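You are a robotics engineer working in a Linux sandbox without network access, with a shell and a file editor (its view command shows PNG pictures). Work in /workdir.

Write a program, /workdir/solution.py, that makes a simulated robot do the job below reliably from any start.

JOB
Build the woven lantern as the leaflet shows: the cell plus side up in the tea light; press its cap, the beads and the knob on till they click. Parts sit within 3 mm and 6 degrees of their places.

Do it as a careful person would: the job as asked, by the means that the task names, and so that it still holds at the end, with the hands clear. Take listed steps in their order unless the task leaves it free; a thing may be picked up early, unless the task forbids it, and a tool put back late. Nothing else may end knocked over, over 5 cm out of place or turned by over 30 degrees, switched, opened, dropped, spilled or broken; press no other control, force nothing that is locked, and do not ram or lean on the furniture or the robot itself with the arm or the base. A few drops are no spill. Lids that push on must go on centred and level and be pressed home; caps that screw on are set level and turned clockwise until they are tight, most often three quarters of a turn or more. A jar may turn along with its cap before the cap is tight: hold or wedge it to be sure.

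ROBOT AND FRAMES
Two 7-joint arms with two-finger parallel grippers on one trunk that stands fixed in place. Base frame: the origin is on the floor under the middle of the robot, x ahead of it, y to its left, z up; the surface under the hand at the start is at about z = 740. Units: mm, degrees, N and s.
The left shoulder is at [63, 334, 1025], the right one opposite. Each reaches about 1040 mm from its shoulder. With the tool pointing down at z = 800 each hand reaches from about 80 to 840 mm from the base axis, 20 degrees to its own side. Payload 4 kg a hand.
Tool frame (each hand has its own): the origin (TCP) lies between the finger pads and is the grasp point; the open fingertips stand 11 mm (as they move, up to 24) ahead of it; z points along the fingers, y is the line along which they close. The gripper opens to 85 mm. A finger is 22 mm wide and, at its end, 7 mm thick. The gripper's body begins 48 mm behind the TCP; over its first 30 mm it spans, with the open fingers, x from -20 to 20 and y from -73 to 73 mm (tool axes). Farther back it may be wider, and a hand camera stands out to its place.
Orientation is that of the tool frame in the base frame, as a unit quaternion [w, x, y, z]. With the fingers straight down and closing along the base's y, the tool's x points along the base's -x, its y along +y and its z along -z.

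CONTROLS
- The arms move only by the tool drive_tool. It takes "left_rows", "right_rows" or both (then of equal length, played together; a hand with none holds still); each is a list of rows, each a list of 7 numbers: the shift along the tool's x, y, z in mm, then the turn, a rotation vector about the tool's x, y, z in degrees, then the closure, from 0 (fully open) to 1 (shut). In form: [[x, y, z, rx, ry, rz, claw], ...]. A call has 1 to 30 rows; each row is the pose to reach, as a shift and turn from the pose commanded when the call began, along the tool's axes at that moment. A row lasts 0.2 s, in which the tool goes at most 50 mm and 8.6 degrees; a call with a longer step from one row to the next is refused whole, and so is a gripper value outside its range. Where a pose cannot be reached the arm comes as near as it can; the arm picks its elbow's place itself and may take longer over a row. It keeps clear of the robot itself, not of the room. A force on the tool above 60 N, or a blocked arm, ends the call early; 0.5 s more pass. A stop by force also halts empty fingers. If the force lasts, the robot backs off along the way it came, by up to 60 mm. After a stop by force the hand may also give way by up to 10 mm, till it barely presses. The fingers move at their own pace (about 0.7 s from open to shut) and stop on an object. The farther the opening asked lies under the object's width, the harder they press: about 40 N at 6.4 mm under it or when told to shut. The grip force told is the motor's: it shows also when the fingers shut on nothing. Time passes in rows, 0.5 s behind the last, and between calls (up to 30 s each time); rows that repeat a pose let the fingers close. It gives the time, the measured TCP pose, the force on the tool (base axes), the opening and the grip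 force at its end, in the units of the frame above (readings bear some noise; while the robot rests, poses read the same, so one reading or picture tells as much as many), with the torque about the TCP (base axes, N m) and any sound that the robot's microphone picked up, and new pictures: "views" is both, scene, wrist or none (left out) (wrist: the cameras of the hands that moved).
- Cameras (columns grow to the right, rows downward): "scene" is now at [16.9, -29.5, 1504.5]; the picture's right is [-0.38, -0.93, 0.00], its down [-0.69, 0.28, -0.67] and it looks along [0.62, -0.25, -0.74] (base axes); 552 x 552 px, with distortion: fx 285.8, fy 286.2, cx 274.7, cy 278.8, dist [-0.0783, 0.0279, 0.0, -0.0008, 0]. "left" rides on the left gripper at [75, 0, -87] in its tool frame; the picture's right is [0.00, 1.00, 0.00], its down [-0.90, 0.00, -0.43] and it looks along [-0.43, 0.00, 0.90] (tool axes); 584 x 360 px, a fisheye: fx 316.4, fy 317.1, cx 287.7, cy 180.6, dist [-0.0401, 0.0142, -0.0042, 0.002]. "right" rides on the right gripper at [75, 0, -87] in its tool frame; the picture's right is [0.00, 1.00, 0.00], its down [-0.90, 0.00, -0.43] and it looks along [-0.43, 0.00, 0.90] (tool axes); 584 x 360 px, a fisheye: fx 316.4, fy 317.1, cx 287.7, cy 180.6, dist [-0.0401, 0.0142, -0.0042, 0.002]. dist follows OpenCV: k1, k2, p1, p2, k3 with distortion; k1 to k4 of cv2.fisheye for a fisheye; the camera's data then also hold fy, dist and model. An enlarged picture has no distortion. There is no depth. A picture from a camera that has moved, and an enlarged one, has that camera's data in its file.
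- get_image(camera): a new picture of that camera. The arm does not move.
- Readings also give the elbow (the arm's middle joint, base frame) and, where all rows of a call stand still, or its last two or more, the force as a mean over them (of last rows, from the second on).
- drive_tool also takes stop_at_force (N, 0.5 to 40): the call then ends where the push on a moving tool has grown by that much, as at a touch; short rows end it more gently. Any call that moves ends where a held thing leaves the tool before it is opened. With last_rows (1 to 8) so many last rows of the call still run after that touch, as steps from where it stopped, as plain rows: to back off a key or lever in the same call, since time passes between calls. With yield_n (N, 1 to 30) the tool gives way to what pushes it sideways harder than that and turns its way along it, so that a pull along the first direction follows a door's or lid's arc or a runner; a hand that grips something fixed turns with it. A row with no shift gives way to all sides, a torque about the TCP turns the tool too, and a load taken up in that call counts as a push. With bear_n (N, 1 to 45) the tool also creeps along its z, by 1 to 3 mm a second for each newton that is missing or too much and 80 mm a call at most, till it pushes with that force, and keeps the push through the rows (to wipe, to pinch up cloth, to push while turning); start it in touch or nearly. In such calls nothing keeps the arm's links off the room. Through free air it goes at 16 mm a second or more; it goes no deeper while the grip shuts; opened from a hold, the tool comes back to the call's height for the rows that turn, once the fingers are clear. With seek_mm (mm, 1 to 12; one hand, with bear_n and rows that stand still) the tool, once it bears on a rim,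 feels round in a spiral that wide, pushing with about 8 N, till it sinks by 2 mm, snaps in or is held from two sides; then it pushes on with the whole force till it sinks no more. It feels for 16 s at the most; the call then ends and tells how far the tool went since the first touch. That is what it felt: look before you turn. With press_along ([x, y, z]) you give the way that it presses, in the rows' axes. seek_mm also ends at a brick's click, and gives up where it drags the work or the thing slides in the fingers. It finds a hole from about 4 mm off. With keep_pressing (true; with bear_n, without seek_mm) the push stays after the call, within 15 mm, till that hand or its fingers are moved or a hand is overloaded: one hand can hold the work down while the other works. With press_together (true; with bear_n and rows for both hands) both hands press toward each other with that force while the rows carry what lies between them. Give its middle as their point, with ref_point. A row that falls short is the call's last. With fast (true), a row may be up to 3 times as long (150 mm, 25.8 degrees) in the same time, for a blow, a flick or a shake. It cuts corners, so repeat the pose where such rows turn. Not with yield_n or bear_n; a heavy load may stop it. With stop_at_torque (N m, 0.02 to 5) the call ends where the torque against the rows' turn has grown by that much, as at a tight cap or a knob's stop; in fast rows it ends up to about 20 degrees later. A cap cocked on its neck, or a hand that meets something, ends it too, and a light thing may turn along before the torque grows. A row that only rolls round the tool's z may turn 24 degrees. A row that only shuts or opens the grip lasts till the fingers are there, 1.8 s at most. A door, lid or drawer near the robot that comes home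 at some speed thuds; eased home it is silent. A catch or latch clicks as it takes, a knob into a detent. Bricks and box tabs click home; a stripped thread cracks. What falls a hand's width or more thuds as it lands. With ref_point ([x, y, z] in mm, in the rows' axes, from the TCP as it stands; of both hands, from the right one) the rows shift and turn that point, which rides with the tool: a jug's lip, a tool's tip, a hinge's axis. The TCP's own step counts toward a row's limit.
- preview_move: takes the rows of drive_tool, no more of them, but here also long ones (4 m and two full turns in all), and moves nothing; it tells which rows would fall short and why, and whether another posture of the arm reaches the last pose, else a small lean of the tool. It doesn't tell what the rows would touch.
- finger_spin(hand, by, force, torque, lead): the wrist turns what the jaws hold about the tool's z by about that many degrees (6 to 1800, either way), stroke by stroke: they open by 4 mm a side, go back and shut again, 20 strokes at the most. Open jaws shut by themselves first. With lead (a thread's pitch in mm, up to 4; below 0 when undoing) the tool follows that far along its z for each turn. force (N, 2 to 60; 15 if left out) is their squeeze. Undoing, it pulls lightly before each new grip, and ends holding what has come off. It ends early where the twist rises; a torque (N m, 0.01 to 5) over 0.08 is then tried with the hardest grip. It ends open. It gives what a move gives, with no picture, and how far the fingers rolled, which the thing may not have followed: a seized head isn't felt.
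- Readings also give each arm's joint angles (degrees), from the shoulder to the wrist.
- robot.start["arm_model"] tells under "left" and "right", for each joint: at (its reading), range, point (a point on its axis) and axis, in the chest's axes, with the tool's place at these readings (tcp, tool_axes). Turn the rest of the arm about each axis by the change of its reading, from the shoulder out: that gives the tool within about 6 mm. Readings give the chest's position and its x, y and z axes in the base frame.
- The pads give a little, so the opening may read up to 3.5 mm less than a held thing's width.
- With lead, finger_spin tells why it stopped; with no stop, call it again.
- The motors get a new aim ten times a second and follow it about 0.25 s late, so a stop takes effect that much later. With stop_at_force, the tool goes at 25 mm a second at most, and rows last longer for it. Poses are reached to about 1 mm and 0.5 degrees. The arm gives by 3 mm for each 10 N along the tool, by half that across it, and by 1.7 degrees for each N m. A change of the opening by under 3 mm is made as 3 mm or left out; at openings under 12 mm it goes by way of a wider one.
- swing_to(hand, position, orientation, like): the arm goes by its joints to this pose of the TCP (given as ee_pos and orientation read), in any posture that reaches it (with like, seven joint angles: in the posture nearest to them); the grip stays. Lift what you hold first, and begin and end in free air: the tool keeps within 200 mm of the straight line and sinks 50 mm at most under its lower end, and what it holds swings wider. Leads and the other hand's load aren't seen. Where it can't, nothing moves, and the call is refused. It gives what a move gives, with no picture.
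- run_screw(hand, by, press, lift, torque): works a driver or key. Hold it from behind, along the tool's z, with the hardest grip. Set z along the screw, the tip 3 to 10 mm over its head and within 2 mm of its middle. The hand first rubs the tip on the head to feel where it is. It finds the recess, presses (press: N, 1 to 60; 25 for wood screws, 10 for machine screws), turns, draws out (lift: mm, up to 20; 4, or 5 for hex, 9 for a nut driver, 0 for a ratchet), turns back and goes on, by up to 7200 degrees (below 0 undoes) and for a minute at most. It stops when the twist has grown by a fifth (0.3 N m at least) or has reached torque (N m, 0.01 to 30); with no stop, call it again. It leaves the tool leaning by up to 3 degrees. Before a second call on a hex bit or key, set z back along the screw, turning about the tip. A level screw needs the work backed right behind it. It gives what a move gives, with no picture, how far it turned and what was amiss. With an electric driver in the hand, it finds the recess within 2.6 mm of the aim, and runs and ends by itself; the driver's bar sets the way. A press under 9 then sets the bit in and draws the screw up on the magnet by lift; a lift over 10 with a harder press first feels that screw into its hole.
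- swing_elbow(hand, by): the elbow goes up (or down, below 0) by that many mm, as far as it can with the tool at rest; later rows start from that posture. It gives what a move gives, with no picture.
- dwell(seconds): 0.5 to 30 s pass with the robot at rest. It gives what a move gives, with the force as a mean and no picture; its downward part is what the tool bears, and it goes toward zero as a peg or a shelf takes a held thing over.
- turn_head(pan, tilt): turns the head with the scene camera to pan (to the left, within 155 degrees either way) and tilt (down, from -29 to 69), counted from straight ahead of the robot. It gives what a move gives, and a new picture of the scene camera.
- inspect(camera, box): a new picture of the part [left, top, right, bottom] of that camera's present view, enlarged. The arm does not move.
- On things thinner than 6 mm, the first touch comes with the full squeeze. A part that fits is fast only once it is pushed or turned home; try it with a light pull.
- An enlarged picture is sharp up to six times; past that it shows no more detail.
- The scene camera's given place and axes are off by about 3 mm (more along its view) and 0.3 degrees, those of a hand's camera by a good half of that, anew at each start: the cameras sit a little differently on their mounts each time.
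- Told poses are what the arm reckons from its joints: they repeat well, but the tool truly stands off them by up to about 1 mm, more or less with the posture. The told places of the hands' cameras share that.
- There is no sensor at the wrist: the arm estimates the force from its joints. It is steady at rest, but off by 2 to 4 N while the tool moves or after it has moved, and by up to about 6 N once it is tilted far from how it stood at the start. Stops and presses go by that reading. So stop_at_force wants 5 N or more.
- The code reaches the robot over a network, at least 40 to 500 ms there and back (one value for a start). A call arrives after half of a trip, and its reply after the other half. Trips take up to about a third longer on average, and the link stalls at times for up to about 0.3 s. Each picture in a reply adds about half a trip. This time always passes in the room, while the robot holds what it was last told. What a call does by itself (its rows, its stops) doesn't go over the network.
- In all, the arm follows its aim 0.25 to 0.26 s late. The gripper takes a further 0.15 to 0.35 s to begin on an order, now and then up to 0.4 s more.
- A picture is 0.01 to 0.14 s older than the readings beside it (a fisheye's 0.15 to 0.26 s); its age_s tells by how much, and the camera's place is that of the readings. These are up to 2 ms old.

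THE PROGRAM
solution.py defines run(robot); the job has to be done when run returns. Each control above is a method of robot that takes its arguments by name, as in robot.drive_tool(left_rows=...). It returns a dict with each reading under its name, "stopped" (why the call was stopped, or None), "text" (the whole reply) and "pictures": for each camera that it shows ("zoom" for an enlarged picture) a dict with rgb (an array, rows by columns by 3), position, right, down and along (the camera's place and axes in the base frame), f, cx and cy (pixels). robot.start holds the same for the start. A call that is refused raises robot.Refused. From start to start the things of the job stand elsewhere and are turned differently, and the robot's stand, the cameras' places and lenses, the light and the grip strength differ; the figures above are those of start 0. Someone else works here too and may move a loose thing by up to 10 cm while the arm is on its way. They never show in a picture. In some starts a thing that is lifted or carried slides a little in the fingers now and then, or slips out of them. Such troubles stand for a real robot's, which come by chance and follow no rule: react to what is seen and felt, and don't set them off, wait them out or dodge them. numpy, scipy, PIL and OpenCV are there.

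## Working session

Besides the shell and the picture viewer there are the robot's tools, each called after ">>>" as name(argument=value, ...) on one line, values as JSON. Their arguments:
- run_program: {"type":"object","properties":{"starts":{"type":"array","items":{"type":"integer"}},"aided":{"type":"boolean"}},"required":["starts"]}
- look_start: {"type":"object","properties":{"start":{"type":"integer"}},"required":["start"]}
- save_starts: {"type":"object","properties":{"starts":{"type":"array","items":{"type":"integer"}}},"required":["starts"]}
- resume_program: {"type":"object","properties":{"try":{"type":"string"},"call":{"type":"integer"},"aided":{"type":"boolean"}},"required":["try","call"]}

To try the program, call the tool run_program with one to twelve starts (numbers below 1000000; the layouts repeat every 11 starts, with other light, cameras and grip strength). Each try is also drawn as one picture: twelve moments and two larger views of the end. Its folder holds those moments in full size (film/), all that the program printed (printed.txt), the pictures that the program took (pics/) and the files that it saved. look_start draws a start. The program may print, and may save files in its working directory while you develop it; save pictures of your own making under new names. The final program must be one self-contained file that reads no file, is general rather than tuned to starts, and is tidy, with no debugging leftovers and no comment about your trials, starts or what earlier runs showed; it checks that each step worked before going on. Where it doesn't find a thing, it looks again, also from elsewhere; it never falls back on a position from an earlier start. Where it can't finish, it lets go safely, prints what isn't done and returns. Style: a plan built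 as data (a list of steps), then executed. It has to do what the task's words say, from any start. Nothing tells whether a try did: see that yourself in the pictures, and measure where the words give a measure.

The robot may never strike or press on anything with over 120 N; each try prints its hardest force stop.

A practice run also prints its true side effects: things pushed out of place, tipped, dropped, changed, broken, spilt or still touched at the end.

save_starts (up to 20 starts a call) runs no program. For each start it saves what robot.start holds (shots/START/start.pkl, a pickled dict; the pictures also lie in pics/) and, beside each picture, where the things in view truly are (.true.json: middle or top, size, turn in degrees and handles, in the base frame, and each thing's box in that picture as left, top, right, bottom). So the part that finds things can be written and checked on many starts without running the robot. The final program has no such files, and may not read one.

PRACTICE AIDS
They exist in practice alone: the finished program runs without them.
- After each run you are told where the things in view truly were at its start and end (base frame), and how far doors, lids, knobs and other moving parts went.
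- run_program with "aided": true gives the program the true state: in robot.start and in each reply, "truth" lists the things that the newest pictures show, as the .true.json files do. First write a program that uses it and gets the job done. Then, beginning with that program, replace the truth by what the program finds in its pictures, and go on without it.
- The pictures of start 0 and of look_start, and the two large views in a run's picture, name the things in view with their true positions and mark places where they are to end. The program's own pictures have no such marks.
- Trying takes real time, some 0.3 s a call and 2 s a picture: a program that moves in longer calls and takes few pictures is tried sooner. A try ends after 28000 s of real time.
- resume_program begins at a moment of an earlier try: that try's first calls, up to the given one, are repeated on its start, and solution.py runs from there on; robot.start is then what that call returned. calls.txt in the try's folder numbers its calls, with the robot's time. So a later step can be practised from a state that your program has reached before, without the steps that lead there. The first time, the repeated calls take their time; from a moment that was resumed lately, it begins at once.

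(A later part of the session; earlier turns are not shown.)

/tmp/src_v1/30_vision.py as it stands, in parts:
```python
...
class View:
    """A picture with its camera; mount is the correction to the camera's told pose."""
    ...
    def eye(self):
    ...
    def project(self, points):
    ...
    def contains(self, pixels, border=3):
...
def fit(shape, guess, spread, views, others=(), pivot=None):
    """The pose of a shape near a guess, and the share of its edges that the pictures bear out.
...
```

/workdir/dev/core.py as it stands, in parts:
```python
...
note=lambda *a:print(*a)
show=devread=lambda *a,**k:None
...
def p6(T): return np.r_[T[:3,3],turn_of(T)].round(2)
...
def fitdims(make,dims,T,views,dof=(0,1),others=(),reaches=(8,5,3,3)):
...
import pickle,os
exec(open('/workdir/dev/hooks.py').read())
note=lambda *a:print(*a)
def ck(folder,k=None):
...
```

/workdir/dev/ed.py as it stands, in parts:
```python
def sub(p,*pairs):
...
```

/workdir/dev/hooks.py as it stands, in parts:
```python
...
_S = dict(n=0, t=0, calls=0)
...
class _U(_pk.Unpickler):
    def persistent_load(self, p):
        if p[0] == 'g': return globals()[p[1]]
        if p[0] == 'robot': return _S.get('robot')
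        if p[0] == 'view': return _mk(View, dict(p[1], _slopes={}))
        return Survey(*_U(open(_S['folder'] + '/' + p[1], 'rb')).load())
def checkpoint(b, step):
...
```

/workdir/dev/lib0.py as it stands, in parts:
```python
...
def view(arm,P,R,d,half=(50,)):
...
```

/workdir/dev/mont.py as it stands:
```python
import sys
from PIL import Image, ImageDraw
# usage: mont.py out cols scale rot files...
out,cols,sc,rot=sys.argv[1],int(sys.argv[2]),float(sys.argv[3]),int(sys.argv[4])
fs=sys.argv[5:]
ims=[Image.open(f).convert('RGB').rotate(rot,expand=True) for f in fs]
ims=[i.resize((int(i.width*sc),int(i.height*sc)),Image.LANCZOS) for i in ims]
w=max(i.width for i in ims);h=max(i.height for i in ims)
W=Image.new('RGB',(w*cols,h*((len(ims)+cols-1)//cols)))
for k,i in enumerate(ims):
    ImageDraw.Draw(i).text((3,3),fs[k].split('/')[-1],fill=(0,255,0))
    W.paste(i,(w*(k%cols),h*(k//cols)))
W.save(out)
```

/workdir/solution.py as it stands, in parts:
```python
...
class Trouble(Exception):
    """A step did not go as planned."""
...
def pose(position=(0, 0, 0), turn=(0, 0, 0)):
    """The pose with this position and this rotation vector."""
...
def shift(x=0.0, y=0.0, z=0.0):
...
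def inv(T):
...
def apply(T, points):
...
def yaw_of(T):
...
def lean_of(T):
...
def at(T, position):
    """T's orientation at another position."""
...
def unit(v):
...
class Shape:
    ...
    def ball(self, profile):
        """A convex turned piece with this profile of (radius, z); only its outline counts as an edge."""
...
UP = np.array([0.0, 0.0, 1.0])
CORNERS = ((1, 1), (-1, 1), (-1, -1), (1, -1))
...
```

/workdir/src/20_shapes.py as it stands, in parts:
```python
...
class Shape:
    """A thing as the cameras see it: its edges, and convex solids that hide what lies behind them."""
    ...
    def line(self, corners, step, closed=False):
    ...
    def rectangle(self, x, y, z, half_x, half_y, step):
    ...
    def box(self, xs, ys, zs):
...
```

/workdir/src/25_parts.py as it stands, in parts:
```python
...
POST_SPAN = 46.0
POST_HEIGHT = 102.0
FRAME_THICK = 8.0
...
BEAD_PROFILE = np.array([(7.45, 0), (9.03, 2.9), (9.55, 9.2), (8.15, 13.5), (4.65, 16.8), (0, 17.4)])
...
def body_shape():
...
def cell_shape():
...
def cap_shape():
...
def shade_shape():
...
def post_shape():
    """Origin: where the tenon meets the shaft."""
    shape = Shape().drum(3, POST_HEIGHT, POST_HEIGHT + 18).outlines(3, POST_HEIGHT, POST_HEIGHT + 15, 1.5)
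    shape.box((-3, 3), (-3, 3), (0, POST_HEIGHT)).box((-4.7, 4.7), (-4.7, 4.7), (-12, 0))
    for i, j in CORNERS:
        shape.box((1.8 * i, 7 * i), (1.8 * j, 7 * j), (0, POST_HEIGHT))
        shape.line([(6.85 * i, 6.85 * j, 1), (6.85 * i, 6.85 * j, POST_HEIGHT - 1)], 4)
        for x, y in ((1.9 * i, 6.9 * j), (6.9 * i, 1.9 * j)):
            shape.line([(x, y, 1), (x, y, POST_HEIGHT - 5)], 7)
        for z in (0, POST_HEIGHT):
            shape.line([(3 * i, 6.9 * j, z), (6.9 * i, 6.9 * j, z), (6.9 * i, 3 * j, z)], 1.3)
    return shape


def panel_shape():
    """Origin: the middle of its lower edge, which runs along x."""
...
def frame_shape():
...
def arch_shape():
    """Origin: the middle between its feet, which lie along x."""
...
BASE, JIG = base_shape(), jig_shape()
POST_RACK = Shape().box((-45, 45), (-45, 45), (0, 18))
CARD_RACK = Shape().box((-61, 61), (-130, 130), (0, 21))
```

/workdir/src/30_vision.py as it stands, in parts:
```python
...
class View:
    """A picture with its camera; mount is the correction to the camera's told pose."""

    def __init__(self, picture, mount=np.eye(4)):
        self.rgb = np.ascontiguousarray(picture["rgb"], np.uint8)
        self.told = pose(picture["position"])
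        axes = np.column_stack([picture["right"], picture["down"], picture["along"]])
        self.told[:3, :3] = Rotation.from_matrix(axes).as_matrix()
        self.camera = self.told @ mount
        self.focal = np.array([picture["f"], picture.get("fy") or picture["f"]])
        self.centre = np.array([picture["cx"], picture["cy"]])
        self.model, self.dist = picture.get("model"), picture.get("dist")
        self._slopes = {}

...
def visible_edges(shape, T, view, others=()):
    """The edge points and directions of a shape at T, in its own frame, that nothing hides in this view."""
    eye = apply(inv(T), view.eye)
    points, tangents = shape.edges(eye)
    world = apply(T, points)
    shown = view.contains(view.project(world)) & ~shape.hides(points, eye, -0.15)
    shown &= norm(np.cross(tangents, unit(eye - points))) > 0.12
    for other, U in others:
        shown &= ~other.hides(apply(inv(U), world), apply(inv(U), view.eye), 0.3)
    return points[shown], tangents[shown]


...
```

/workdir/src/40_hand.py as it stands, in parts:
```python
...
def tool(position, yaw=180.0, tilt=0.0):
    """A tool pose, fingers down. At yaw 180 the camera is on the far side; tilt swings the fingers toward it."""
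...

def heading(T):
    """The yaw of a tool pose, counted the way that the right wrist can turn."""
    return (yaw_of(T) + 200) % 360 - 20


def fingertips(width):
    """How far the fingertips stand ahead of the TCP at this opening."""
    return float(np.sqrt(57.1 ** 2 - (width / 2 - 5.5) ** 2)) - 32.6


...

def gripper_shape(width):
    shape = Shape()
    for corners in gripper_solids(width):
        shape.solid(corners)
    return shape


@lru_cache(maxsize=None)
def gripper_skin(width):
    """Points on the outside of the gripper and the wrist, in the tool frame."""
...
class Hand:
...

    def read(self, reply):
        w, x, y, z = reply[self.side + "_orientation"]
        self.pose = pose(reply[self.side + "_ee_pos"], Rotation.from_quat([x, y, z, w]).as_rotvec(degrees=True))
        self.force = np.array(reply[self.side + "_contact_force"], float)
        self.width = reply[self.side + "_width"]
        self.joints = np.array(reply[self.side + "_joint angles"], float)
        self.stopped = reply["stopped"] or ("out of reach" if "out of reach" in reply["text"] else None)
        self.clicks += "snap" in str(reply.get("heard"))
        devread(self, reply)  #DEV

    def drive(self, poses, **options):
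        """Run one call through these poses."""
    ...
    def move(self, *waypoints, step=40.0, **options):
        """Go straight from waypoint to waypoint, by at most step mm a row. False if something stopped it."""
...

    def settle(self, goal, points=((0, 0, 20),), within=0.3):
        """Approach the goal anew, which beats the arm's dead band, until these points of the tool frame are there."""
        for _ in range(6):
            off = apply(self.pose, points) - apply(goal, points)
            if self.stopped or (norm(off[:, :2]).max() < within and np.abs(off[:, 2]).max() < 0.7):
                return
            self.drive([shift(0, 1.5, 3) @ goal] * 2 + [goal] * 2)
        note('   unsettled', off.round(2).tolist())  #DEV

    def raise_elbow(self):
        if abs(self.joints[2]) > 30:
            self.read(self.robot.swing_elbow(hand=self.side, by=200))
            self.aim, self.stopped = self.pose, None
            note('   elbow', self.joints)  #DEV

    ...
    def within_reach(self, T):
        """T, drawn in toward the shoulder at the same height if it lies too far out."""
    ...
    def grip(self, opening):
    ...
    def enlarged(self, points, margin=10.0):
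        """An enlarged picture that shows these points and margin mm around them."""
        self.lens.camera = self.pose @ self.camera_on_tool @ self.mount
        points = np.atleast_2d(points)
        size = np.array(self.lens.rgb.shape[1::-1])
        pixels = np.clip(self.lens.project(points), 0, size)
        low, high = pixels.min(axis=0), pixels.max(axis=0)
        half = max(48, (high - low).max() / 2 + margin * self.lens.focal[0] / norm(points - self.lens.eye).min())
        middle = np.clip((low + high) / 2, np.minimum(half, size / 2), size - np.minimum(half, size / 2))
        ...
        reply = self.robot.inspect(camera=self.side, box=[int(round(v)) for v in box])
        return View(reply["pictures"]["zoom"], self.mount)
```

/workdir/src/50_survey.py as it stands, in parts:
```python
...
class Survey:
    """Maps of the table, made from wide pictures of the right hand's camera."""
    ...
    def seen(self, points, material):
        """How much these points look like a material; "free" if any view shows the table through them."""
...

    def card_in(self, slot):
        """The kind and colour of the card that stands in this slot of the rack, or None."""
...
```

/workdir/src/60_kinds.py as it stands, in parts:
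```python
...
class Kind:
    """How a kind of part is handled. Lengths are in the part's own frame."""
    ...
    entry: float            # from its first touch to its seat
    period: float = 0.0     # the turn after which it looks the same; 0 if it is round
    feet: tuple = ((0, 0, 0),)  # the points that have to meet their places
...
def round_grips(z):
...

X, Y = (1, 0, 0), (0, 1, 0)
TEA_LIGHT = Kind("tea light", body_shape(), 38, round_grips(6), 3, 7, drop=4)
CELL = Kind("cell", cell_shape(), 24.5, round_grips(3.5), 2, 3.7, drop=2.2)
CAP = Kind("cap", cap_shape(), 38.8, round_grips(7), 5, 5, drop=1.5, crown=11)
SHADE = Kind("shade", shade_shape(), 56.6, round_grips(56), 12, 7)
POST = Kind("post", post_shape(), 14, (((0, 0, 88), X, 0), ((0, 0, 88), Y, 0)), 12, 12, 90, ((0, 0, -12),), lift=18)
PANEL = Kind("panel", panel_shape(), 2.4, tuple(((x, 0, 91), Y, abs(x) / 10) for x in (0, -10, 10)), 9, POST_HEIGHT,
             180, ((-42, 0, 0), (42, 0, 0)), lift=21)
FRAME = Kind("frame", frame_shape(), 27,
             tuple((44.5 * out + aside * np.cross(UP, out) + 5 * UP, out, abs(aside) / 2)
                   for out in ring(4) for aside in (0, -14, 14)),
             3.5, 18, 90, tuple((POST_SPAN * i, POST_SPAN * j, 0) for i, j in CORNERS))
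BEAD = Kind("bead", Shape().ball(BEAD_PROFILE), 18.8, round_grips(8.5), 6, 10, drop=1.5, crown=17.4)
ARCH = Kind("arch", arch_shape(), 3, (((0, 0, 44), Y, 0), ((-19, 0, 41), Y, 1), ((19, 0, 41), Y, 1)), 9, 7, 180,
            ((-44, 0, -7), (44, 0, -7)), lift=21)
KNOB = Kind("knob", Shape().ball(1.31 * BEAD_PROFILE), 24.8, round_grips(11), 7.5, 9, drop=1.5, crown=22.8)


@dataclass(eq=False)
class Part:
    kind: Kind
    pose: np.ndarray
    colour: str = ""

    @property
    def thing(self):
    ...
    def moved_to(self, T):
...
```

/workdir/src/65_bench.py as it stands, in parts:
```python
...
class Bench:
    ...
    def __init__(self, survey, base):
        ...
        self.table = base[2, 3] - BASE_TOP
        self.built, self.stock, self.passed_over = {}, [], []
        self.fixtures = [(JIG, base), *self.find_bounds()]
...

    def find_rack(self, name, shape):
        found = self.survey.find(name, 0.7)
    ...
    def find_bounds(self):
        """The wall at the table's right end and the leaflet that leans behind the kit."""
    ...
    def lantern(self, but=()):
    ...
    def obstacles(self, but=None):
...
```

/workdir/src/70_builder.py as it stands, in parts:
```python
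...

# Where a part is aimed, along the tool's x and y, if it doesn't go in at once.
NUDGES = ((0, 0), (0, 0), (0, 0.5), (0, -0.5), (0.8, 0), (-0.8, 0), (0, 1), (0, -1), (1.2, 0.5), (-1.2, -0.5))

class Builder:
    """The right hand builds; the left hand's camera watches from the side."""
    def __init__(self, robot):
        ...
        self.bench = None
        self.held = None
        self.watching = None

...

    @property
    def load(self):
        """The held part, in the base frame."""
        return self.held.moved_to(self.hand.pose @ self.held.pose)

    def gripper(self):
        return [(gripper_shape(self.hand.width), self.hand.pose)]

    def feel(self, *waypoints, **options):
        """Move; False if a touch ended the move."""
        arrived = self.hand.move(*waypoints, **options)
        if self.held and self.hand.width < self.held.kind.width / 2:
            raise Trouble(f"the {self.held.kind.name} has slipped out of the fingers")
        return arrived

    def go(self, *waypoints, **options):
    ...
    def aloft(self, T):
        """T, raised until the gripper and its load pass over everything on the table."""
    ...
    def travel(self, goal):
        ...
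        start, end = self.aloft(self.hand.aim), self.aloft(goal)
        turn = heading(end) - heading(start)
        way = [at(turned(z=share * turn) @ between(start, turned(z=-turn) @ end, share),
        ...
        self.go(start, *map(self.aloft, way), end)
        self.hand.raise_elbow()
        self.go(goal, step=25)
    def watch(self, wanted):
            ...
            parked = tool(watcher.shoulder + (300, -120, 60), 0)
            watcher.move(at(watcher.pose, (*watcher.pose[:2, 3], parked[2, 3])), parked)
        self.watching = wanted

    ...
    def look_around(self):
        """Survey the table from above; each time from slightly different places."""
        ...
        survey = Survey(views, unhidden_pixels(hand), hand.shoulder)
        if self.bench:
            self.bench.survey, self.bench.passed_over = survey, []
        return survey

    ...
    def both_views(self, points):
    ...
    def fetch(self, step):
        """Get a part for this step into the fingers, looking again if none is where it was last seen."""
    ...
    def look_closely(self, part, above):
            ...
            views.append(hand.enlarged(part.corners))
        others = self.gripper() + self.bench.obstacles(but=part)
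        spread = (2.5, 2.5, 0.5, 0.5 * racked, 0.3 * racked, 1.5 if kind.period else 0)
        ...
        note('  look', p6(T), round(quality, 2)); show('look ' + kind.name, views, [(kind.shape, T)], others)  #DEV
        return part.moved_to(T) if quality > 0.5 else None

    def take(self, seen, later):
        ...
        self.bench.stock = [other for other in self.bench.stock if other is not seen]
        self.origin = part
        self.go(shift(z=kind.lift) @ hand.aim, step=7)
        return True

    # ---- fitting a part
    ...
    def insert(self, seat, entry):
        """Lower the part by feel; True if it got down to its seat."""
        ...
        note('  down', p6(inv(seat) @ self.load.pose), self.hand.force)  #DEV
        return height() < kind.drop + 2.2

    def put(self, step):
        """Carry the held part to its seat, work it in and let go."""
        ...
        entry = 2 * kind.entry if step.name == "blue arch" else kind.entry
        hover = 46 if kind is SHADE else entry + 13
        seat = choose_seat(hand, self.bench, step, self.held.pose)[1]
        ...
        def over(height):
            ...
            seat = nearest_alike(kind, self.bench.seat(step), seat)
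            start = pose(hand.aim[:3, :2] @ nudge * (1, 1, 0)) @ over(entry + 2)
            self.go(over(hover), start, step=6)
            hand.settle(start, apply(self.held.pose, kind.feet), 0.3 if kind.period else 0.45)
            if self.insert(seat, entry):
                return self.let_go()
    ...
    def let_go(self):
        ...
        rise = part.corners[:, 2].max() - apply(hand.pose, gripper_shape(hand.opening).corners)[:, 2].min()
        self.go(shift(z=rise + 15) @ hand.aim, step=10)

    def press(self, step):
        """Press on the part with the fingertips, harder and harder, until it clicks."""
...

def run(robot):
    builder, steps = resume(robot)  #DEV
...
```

View /tmp/m.png

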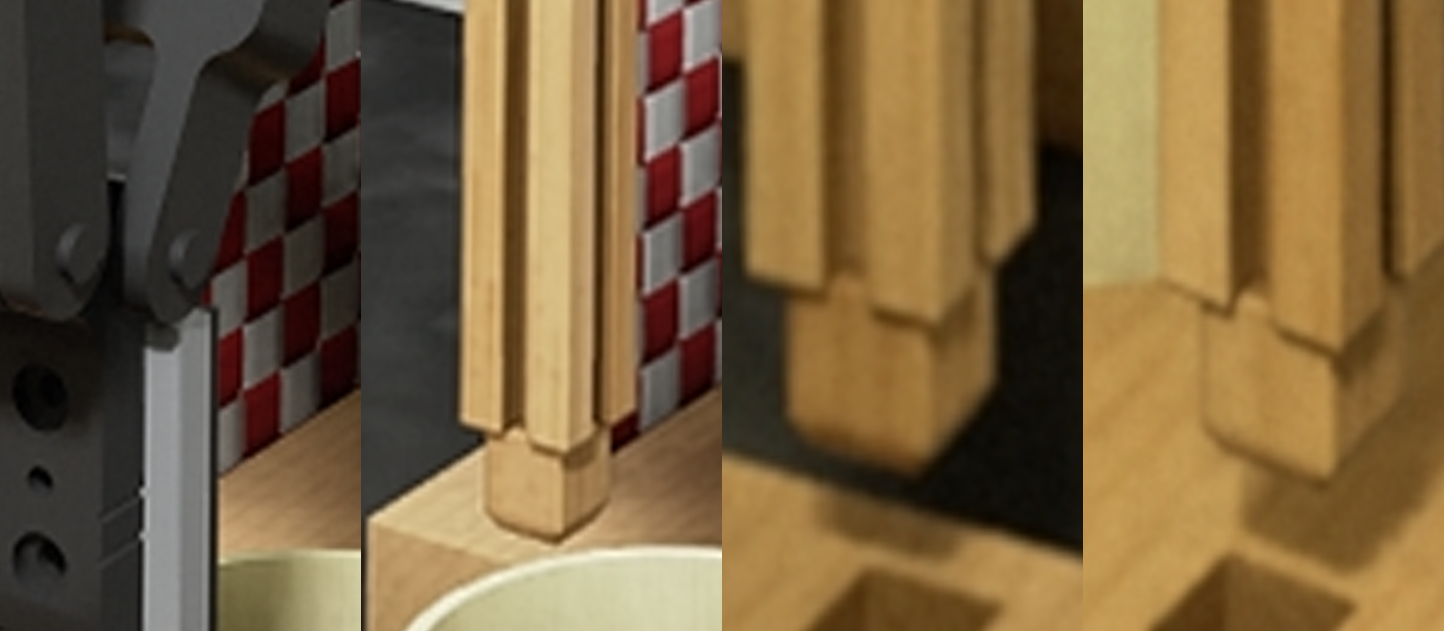

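```bash
cd /workdir && cat > dev/tries.py <<'E'
import glob,sys,re,collections
d=collections.OrderedDict()
for f in sorted(sum((glob.glob(f'/workdir/runs/{int(r):03d}_*/log.txt') for r in sys.argv[1:]),[])):
    cur=None
    for l in open(f):
        if ' STEP ' in l:
            name=l.split(' STEP ')[1].strip(); key='bead' if 'bead' in name else name if 'arch' in name else name.split()[-1]
            d.setdefault(key,[]).append(0); cur=key
        elif ' down ' in l and cur: d[cur][-1]+=1
for k,v in d.items(): print(k,sorted(collections.Counter(v).items()))
E
python3 dev/tries.py 17 18; grep -h "changed by" runs/018_start6/calls.txt | head -2 | cut -c1-400; cat > /tmp/a.py <<'E'
exec(open('dev/core.py').read())
for f in ('runs/018_start0','runs/018_start7','runs/018_start8'):
    b=ck(f,0); B=b.bench
    def post(a,h): return Shape().box((-a,a),(-a,a),(0,h)).rectangle(0,0,h,a,a,2*a/14)
    def card(a,c,h):
        s=Shape().box((-a,a),(-c,c),(0,h))
        for i in (-1,1): s.line([(i*a,-c,h),(i*a,c,h)],2*c/30).line([(-a,i*c,h),(a,i*c,h)],2*a/16)
        return s
    vs=B.survey.views
    print(p6(B.fixtures[-2][1]),p6(B.fixtures[-1][1]))
    oth=[p.thing for p in B.stock]
    fitdims(post,(45,18),B.fixtures[-2][1],[v for v in vs if v.contains(v.project(B.fixtures[-2][1][:3,3]),30)],(0,1,5),oth)
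    fitdims(card,(61,130,21),B.fixtures[-1][1],[v for v in vs if v.contains(v.project(B.fixtures[-1][1][:3,3]),30)],(0,1,5),oth)
E
python3 /tmp/a.py
```

```text
light [(1, 10)]
cell [(1, 10)]
cap [(1, 10)]
shade [(1, 10)]
post [(1, 38), (2, 1), (16, 1)]
panel [(0, 2), (1, 33), (2, 1), (16, 1)]
frame [(1, 7)]
bead [(1, 28)]
red arch [(1, 5), (2, 1), (3, 1)]
blue arch [(1, 5), (5, 1), (12, 1)]
knob [(1, 6), (2, 1)]
[ 749.7  -167.5   739.68    0.      0.      0.  ] [ 643.7  -629.5   739.68    0.      0.     90.  ]
[ 747.37 -166.88  739.68    0.      0.      0.15] [46.11 17.91]
[ 642.24 -627.52  739.68    0.      0.     89.93] [ 61.13 131.37  22.18]
[ 746.8  -167.3   739.59    0.      0.      0.  ] [ 642.8  -629.3   739.59    0.      0.     90.  ]
[ 744.53 -166.55  739.59    0.      0.      0.37] [46.42 16.73]
[ 641.35 -627.98  739.59    0.      0.     90.27] [ 61.6  131.85  20.66]
[ 747.6  -217.4   739.86    0.      0.      0.  ] [ 643.6  -677.4   739.86    0.      0.     90.  ]
[ 745.93 -214.81  739.86    0.      0.      0.25] [46.09 17.24]
[ 642.48 -676.    739.86    0.      0.     90.18] [ 60.89 130.99  22.17]
```

```bash
cd /workdir && F=$(ls runs/017_start5/o0*look_post* | tail -3); python3 dev/mont.py /tmp/m.png 2 0.6 0 $F runs/017_start5/o0*held_near_left_post*; grep -E "^(17[2-8]) " runs/017_start5/moves.txt | cut -c1-140
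```

```text
172 r 3 [-6.93, 0.04, 10.92, -0.32, 0.1, 0.72, 0.68] {} [767.9, -194.2, 909.1] [-0.2, -1.4, -1.4] 27.2 [15.8, 49.3, 6.9, 59.3, -0.9, 52.1, -
173 r 14 [-17.47, -0.09, 48.38, -0.0, 0.01, -0.01, 0.68] {'stop_at_force': 8} [768.3, -194.9, 857.7] [-0.7, -2.3, -1.7] 27.2 [15.8, 52.3, 6.
174 r 4 [0.03, -0.27, -0.03, -0.0, 0.01, -0.01, 0.68] {} [768.4, -194.7, 858.0] [-1.5, -1.1, -1.8] 27.2 [15.8, 52.3, 6.7, 62.9, -1.0, 45.5, 
175 r 3 [0.0, 0.0, 0.0, -0.0, 0.0, 0.0, 1.0] {} [768.4, -194.7, 858.1] [-1.4, -1.1, -1.7] 14.0 [15.8, 52.3, 6.7, 62.9, -1.0, 45.5, -12.7]
176 r 4 [6.17, 0.03, -16.91, 0.0, 0.0, -0.0, 1.0] {} [768.9, -194.0, 876.5] [0.6, 1.5, -3.2] 14.0 [15.8, 51.1, 6.8, 61.7, -0.9, 47.8, -12.6]
177 r 11 [-43.49, 178.43, -169.25, 0.35, -0.12, -0.63, 1.0] {} [666.3, -371.2, 1019.7] [0.0, -0.5, 0.4] 14.0 [-2.7, 28.4, 3.5, 77.2, -4.5, 5
178 r 7 [-43.57, 0.16, 121.61, -0.03, 0.06, -0.1, 1.0] {} [667.3, -371.1, 890.2] [1.0, 1.4, -0.2] 14.0 [-3.5, 36.2, 2.3, 89.4, -5.5, 34.8, 8
```

View /tmp/m.png

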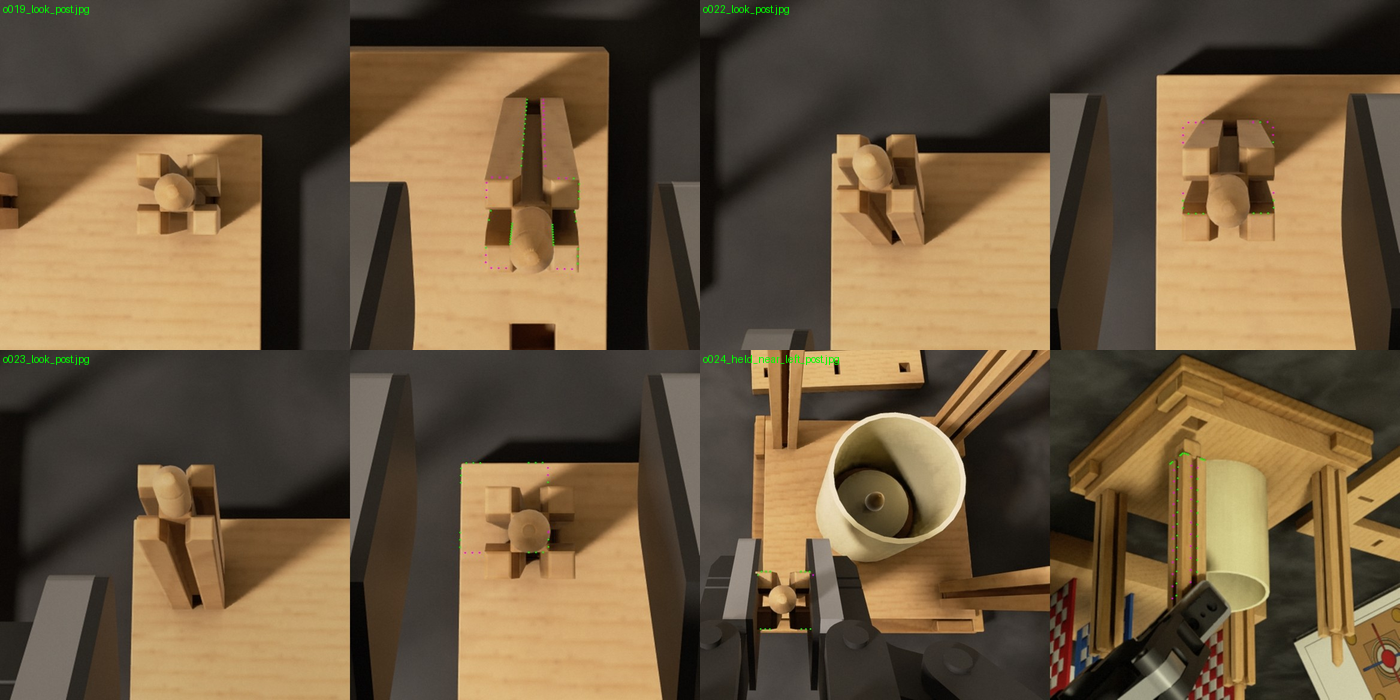

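```bash
cd /workdir && cp -r src /tmp/src_v2 && python3 - <<'E'
import sys; sys.path.insert(0,'dev')
from ed import sub
sub('src/30_vision.py',
'''    def __init__(self, picture, mount=np.eye(4)):
''','''    def __init__(self, picture, mount=np.eye(4), fingers=()):
        self.fingers = list(fingers)
''',
'''    """A picture with its camera; mount is the correction to the camera's told pose."""''',
'''    """A picture with its camera. mount corrects the camera's told pose; fingers are shapes that block its view."""''',
'    for other, U in others:\n','    for other, U in [*others, *view.fingers]:\n')
sub('src/40_hand.py',
('def heading(T):','def fingertips'),'''def swing_of(T):
    """The rotation vector that swings the fingers from straight down to the way they point at T."""
    return unit(np.cross(T[:3, 2], UP)) * (180 - lean_of(T))


def heading(T):
    """The yaw of a tool pose, counted the way that the right wrist can turn."""
    return (yaw_of(pose(turn=-swing_of(T)) @ T) + 200) % 360 - 20


def under_way(A, B, share):
    """A tool pose between two others that asks no more of the wrist than they do."""
    position, swing, yaw = ((1 - share) * a + share * b for a, b in
                            ((A[:3, 3], B[:3, 3]), (swing_of(A), swing_of(B)), (heading(A), heading(B))))
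    return pose(position, swing) @ tool((0, 0, 0), yaw)


''',
'def gripper_shape(width):','@lru_cache(maxsize=None)\ndef gripper_shape(width):',
'''        self.joints = np''','''        self.squeeze = reply[self.side + "_gripper_force"]
        self.joints = np''',
('    def settle(','    def raise_elbow'),'''    def settle(self, goal, points=((0, 0, 20),), within=(0.6, 0.6, 0.7), axes=np.eye(3)):
        """Approach the goal anew, which beats the arm's dead band, until these points of the tool frame are there."""
        for _ in range(5):
            off = (apply(self.pose, points) - apply(goal, points)) @ axes
            if self.stopped or (np.abs(off) < within).all():
                return
            self.drive([shift(0, 1.5, 3) @ goal] * 2 + [goal] * 2)
        note('   unsettled', off.round(2).tolist())  #DEV

    def swing_to(self, goal):
        """Go by the joints, where a straight way fails. It needs much free room."""
        x, y, z, w = map(float, Rotation.from_matrix(goal[:3, :3]).as_quat())
        try:
            self.read(self.robot.swing_to(hand=self.side, position=goal[:3, 3].tolist(), orientation=[w, x, y, z]))
        except self.robot.Refused as refusal:
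            raise Trouble(f"the {self.side} arm is stuck") from refusal
        self.aim = self.pose

''',
'''        return View(reply["pictures"]["zoom"], self.mount)''','''        return View(reply["pictures"]["zoom"], self.mount, [self.thing])''',
'''    def read(self, reply):''','''    @property
    def thing(self):
        return gripper_shape(self.width), self.pose

    def read(self, reply):''')
sub('src/25_parts.py',
'''        for z in (0, POST_HEIGHT):''','''        shape.line([(4.7 * i, 4.7 * j, -10.5), (4.7 * i, 4.7 * j, -1)], 1.5)
        for z in (0, POST_HEIGHT):''',
'box((-45, 45), (-45, 45), (0, 18))','box((-46, 46), (-46, 46), (0, 18))','box((-61, 61), (-130, 130), (0, 21))','box((-61, 61), (-131, 131), (0, 21))')
sub('src/60_kinds.py',
('    period: float = 0.0 ','    @property\n    def is_ball'),'''    play: tuple = (1.0, 1.0)    # how far off along x and y it still goes in
    period: float = 0.0     # the turn after which it looks the same; 0 if it is round
    feet: tuple = ((0, 0, 0),)  # the points that have to meet their places
    drop: float = 0.0       # how far above its seat the fingers have to stop
    guided: float = 2.2     # how much higher than that it may be let go
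    lift: float = 8.0       # straight up, to get it free
    crown: tuple = ()       # the points where it may be pressed down
    clicks: bool = False

''',
('X, Y = ','@dataclass(eq=False)\nclass Part'),'''X, Y = (1, 0, 0), (0, 1, 0)
TEA_LIGHT = Kind("tea light", body_shape(), 38, round_grips(6), depth=3, entry=7, drop=4)
CELL = Kind("cell", cell_shape(), 24.5, round_grips(3.5), depth=2, entry=3.7, drop=2.2)
CAP = Kind("cap", cap_shape(), 38.8, round_grips(7), depth=5, entry=5, play=(0.8, 0.8), drop=1.5,
           crown=((0, 0, 11),), clicks=True)
SHADE = Kind("shade", shade_shape(), 56.6, round_grips(56), depth=12, entry=7, play=(0.8, 0.8))
POST = Kind("post", post_shape(), 14, (((0, 0, 88), X, 0), ((0, 0, 88), Y, 0)), depth=12, entry=12, period=90,
            feet=((0, 0, -12),), guided=7, lift=18, crown=((0, 0, 120),))
PANEL = Kind("panel", panel_shape(), 2.4, tuple(((x, 0, 91), Y, abs(x) / 10) for x in (0, -10, 10)), depth=9,
             entry=POST_HEIGHT, play=(0.9, 0.6), period=180, feet=((-42, 0, 0), (42, 0, 0)), guided=70, lift=21,
             crown=((0, 0, 100),))
FRAME = Kind("frame", frame_shape(), 27,
             tuple((44.5 * out + aside * np.cross(UP, out) + 5 * UP, out, abs(aside) / 2)
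                   for out in ring(4) for aside in (0, -14, 14)),
             depth=3.5, entry=18, period=90, feet=tuple((POST_SPAN * i, POST_SPAN * j, 0) for i, j in CORNERS),
             guided=9, crown=tuple(44.5 * ring(4) + FRAME_THICK * UP))
BEAD = Kind("bead", Shape().ball(BEAD_PROFILE), 18.8, round_grips(8.5), depth=6, entry=10, drop=1.5,
            crown=((0, 0, 17.4),), clicks=True)
ARCH = Kind("arch", arch_shape(), 3, (((0, 0, 44), Y, 0), ((-19, 0, 41), Y, 6), ((19, 0, 41), Y, 6)), depth=9, entry=7,
            play=(1.0, 0.4), period=180, feet=((-44, 0, -7), (44, 0, -7)), lift=21, crown=((-19, 0, 49), (19, 0, 49)))
KNOB = Kind("knob", Shape().ball(1.31 * BEAD_PROFILE), 24.8, round_grips(11), depth=7.5, entry=9, drop=1.5,
            crown=((0, 0, 22.8),), clicks=True)


''')
sub('src/70_builder.py',
("# Where a part is aimed","class Builder"),'''# Where a part is aimed, in units of its play, if it doesn't go in at once.
NUDGES = ((0, 0), (0, 0), (0, 1), (0, -1), (1.4, 0), (-1.4, 0), (0, 2), (0, -2), (1, 1), (-1, -1), (-1, 1), (1, -1))


''',
'''    def gripper(self):
        return [(gripper_shape(self.hand.width), self.hand.pose)]
''','''    def gripper(self):
        return [self.hand.thing]
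''',
'''        if self.held and self.hand.width < self.held.kind.width / 2:
            raise Trouble(f"the {self.held.kind.name} has slipped out of the fingers")
''','''        if self.held and self.hand.stopped and "left the tool" in self.hand.stopped:
            note('  left the tool at', p6(self.load.pose), self.hand.width, self.hand.squeeze)  #DEV
            self.hand.grip(self.hand.opening)
        if self.held and (self.hand.width < self.held.kind.width / 2 or self.hand.squeeze < 2):
            self.lost, self.held = self.load, None
            raise Trouble(f"the {self.lost.kind.name} has slipped out of the fingers")
''',
'''        self.held = None
        self.watching = None''','''        self.held = self.lost = None
        self.watching = None''',
("        turn = heading(end) - heading(start)","        self.hand.raise_elbow()"),
'''        self.go(start, *(self.aloft(under_way(start, end, share)) for share in (0.25, 0.5, 0.75)), end)
''',
'''            watcher.move(at(watcher.pose, (*watcher.pose[:2, 3], parked[2, 3])), parked)
''','''            if not watcher.move(shift(z=max(0, parked[2, 3] - 80 - watcher.pose[2, 3])) @ watcher.aim, parked):
                watcher.swing_to(parked)
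''',
"        others = self.gripper() + self.bench.obstacles(but=part)","        others = self.bench.obstacles(but=part)",
'''        return part.moved_to(T) if quality > 0.5 else None
''','''        upright = pose(apply(T, 8 * UP) - 8 * UP, (0, 0, yaw_of(T)))
        return part.moved_to(upright) if quality > 0.5 else None
''',
'''        self.origin = part
        self.go(shift(z=kind.lift) @ hand.aim, step=7)
        return True
''','''        if not self.feel(shift(z=kind.lift) @ hand.aim, step=5, stop_at_force=9) and "force" in str(hand.stopped):
            self.let_go()
            return False
        return True
''',
"        return height() < kind.drop + 2.2","        return height() < kind.drop + kind.guided",
"        hover = 46 if kind is SHADE else entry + 13","        hover = {SHADE: 46, POST: 70}.get(kind, entry + 13)",
'''            start = pose(hand.aim[:3, :2] @ nudge * (1, 1, 0)) @ over(entry + 2)
            self.go(over(hover), start, step=6)
            hand.settle(start, apply(self.held.pose, kind.feet), 0.3 if kind.period else 0.45)
''','''            start = pose(seat[:3, :2] @ np.multiply(nudge, kind.play)) @ over(entry + 2)
            self.go(over(hover), start, step=6)
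            hand.settle(start, apply(self.held.pose, kind.feet), (*np.multiply(0.55, kind.play), 0.9), seat[:3, :3])
''',
("    def press(self, step):","def run(robot)"),'''    def press(self, part):
        """Press on the part with the fingertips; if it is one that clicks, harder and harder until it does."""
        hand, clicks = self.hand, self.hand.clicks
        hand.opening = 16 if part.kind is CAP else 0
        crown = max(apply(part.pose, part.kind.crown), key=lambda point: point[2])
        on_top = tool(crown + (1 + fingertips(hand.opening)) * UP, heading(hand.aim))
        self.go(shift(z=36) @ on_top, step=10)
        self.go(shift(z=6) @ on_top, step=6)
        self.feel(shift(z=-6) @ on_top, step=1.5, stop_at_force=6)
        proud = hand.pose[2, 3] - on_top[2, 3]
        note('  touched', round(proud, 2))  #DEV
        if not part.kind.clicks:
            self.feel(shift(z=-part.kind.guided - 6) @ hand.aim, step=2, stop_at_force=11)
        for force in (12, 18, 24, 30, 37, 45, 45):
            if part.kind.clicks and hand.clicks == clicks and abs(proud) < 2.5:
                hand.drive([hand.aim] * 6, bear_n=force)
                note('  pressed', force, round(hand.pose[2, 3] - on_top[2, 3], 2))  #DEV
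        self.go(shift(z=3) @ hand.pose, shift(z=36) @ on_top, step=5)

    def look_at_seat(self, step, left_at):
        """The part as it sits in its seat or where it was let go above it, or None if it isn't seen there."""
        kind, seat = step.kind, self.bench.seat(step)
        views = self.both_views(np.vstack([apply(T, kind.shape.corners) for T in (seat, left_at)]))
        others = self.gripper() + self.bench.lantern()
        lean, turn, high = 0 if kind.is_ball else 0.6, 1 if kind.period else 0, max(left_at[2, 3] - seat[2, 3], 4)
        T, quality = fit(kind.shape, seat, (0.6, 0.6, 1.2, lean, lean, turn), views, others)
        U, loosely = fit(kind.shape, shift(z=high / 2) @ seat, (1, 1, high / 3, 4 * lean, 4 * lean, turn), views, others)
        if loosely > quality + 0.1:
            T, quality = U, loosely
        note('  seated', p6(inv(seat) @ T), round(quality, 2)); show('seated ' + step.name, views, [(kind.shape, T)], others)  #DEV
        return Part(kind, T, step.colour) if quality > 0.45 else None

    def attempt(self, step):
        kind, hand = step.kind, self.hand
        if not self.held:
            self.fetch(step)
        clicks = hand.clicks
        left_at = self.put(step)
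        seat = self.bench.seat(step)
        if kind.clicks and hand.clicks == clicks:
            self.press(Part(kind, seat))
        for _ in range(4):
            part = self.look_at_seat(step, left_at)
            if part is None:
                self.lost = Part(kind, left_at, step.colour)
                raise Trouble(f"the {kind.name} is not seen in its seat")
            high = (apply(part.pose, kind.feet) - apply(seat, kind.feet))[:, 2].max()
            if high < (2.2 if kind.drop else 1.5) and lean_of(part.pose) < 4 and (hand.clicks > clicks or not kind.clicks):
                self.bench.built[step.name] = part
                return
            if kind.crown:
                self.press(part)
        self.lost = part
        raise Trouble(f"the {kind.name} doesn't sit right")

    def carry_out(self, step):
        note('STEP', step.name); checkpoint(self, step)  #DEV
        for _ in range(3):
            try:
                if self.lost:
                    self.look_around()
                    checkpoint(self, 'lost%d' % _S['calls'])  #DEV
                    self.lost = None
                return self.attempt(step)
            except Trouble as trouble:
                print(f"{step.name}: {trouble}")
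                note('TROUBLE', trouble)  #DEV
                if "found" in str(trouble):
                    break
        raise Trouble(f"the {step.name} could not be fitted")


''',
'''        self.go(shift(z=rise + 15) @ hand.aim, step=10)
''','''        self.go(hand.within_reach(shift(z=rise + 15) @ hand.aim), step=10)
        return part.pose
''',
'''        if self.bench:
            self.bench.survey, self.bench.passed_over = survey, []
''','''        if self.bench:
            self.bench.take_stock(survey)
''')
sub('src/65_bench.py',
("        self.built, self.stock, self.passed_over","    def find_rack"),'''        self.built = {}
        self.fixtures = [(JIG, base), *self.find_bounds()]
        posts, cards = self.find_rack("post rack", POST_RACK), self.find_rack("card rack", CARD_RACK)
        self.sockets = [posts @ shift(27 * i, 27 * j, 18) for i, j in CORNERS]
        self.slots = [cards @ shift(y=46 * (k - 2.5)) for k in range(6)]
        self.take_stock(survey)

    def take_stock(self, survey):
        """Note what stands in the racks."""
        self.survey, self.passed_over = survey, []
        self.stock = [Part(POST, socket) for socket in self.sockets if survey.post_in(socket)]
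        for slot in self.slots:
            if card := survey.card_in(slot):
                kind, height = (PANEL, 5) if card[0] == "panel" else (ARCH, 12)
                self.stock.append(Part(kind, slot @ shift(z=height), card[1]))

''')
sub('src/50_survey.py','''    def card_in(self, slot):''','''    def post_in(self, socket):
        """Whether a post stands in this socket of the rack."""
        solid = self.seen(apply(socket, [[(0, 0, z) for z in range(60, 101, 8)]]), "solid")
        note('   slot', socket[:2, 3].round(), solid.round(2))  #DEV
        return solid.mean() > 0.6

    def card_in(self, slot):''')
sub('dev/hooks.py',"dict(p[1], _slopes={})","dict({'fingers': []}, **p[1], _slopes={})")
E
dev/build.sh dev/hooks.py; python3 dev/undef.py solution.py | grep -v "unused local"; cat > /tmp/a.py <<'E'
exec(open('dev/core.py').read())
for f in sorted(glob.glob('runs/018_start[0-9]')):
    b=ck(f,0); B=b.bench; socks=[p.pose for p in B.stock if p.kind is POST]
    for name in sorted(glob.glob(f+'/sv*.pkl'))[:2]:
        sv=Survey(*_U(open(name,'rb')).load())
        print(name,[round(float(sv.seen(apply(s, [[(0, 0, z) for z in range(60, 101, 8)]]), "solid").mean()),2) for s in socks])
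print(heading(tool((0,0,0),90,30)),heading(tool((0,0,0),300,-40)),p6(inv(tool((1,2,3),270,-35))@under_way(tool((1,2,3),270,-35),tool((0,0,0),90,-35),0)))
E
python3 /tmp/a.py
```

```text
unused globals ['BEAD', '_tm', 'run']
unused method _P persistent_id
unused method _U persistent_load
runs/018_start0/sv37.pkl [1.0, 1.0, 1.0, 1.0]
runs/018_start1/sv37.pkl [1.0, 1.0, 1.0, 1.0]
runs/018_start3/sv37.pkl [1.0, 1.0, 1.0, 1.0]
runs/018_start4/sv37.pkl [1.0, 1.0, 1.0, 1.0]
runs/018_start4/sv382.pkl [1.0, 0.5, 0.83, 0.83]
runs/018_start6/sv262.pkl [1.0, 0.32, 0.44, 0.67]
runs/018_start6/sv37.pkl [1.0, 1.0, 1.0, 1.0]
runs/018_start7/sv37.pkl [1.0, 1.0, 1.0, 1.0]
runs/018_start8/sv37.pkl [1.0, 1.0, 1.0, 1.0]
runs/018_start9/sv37.pkl [1.0, 1.0, 1.0, 1.0]
runs/018_start9/sv85.pkl [1.0, 1.0, 1.0, 1.0]
89.99999999999999 300.0 [ 0.  0.  0.  0. -0. -0.]
```

```bash
cd /workdir && python3 - <<'E'
import sys; sys.path.insert(0,'dev')
from ed import sub
import shutil
shutil.copy('/tmp/src_v2/65_bench.py','src/65_bench.py'); shutil.copy('/tmp/src_v2/50_survey.py','src/50_survey.py')
sub('src/70_builder.py','            self.bench.take_stock(survey)\n','            self.bench.survey, self.bench.passed_over = survey, []\n',
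'''        if not self.feel(shift(z=kind.lift)''','''        self.origin = part
        if not self.feel(shift(z=kind.lift)''',
'''            self.let_go()
            return False
''','''            self.lost = part.moved_to(self.let_go())
            raise Trouble(f"the {kind.name} is stuck")
''',
'''                    self.lost = None
''','''                    self.lost = None
                    self.bench.stock.append(self.origin)
''')
E
dev/build.sh dev/hooks.py; python3 dev/undef.py solution.py | grep -v "unused"
```

```text
(no output)
```

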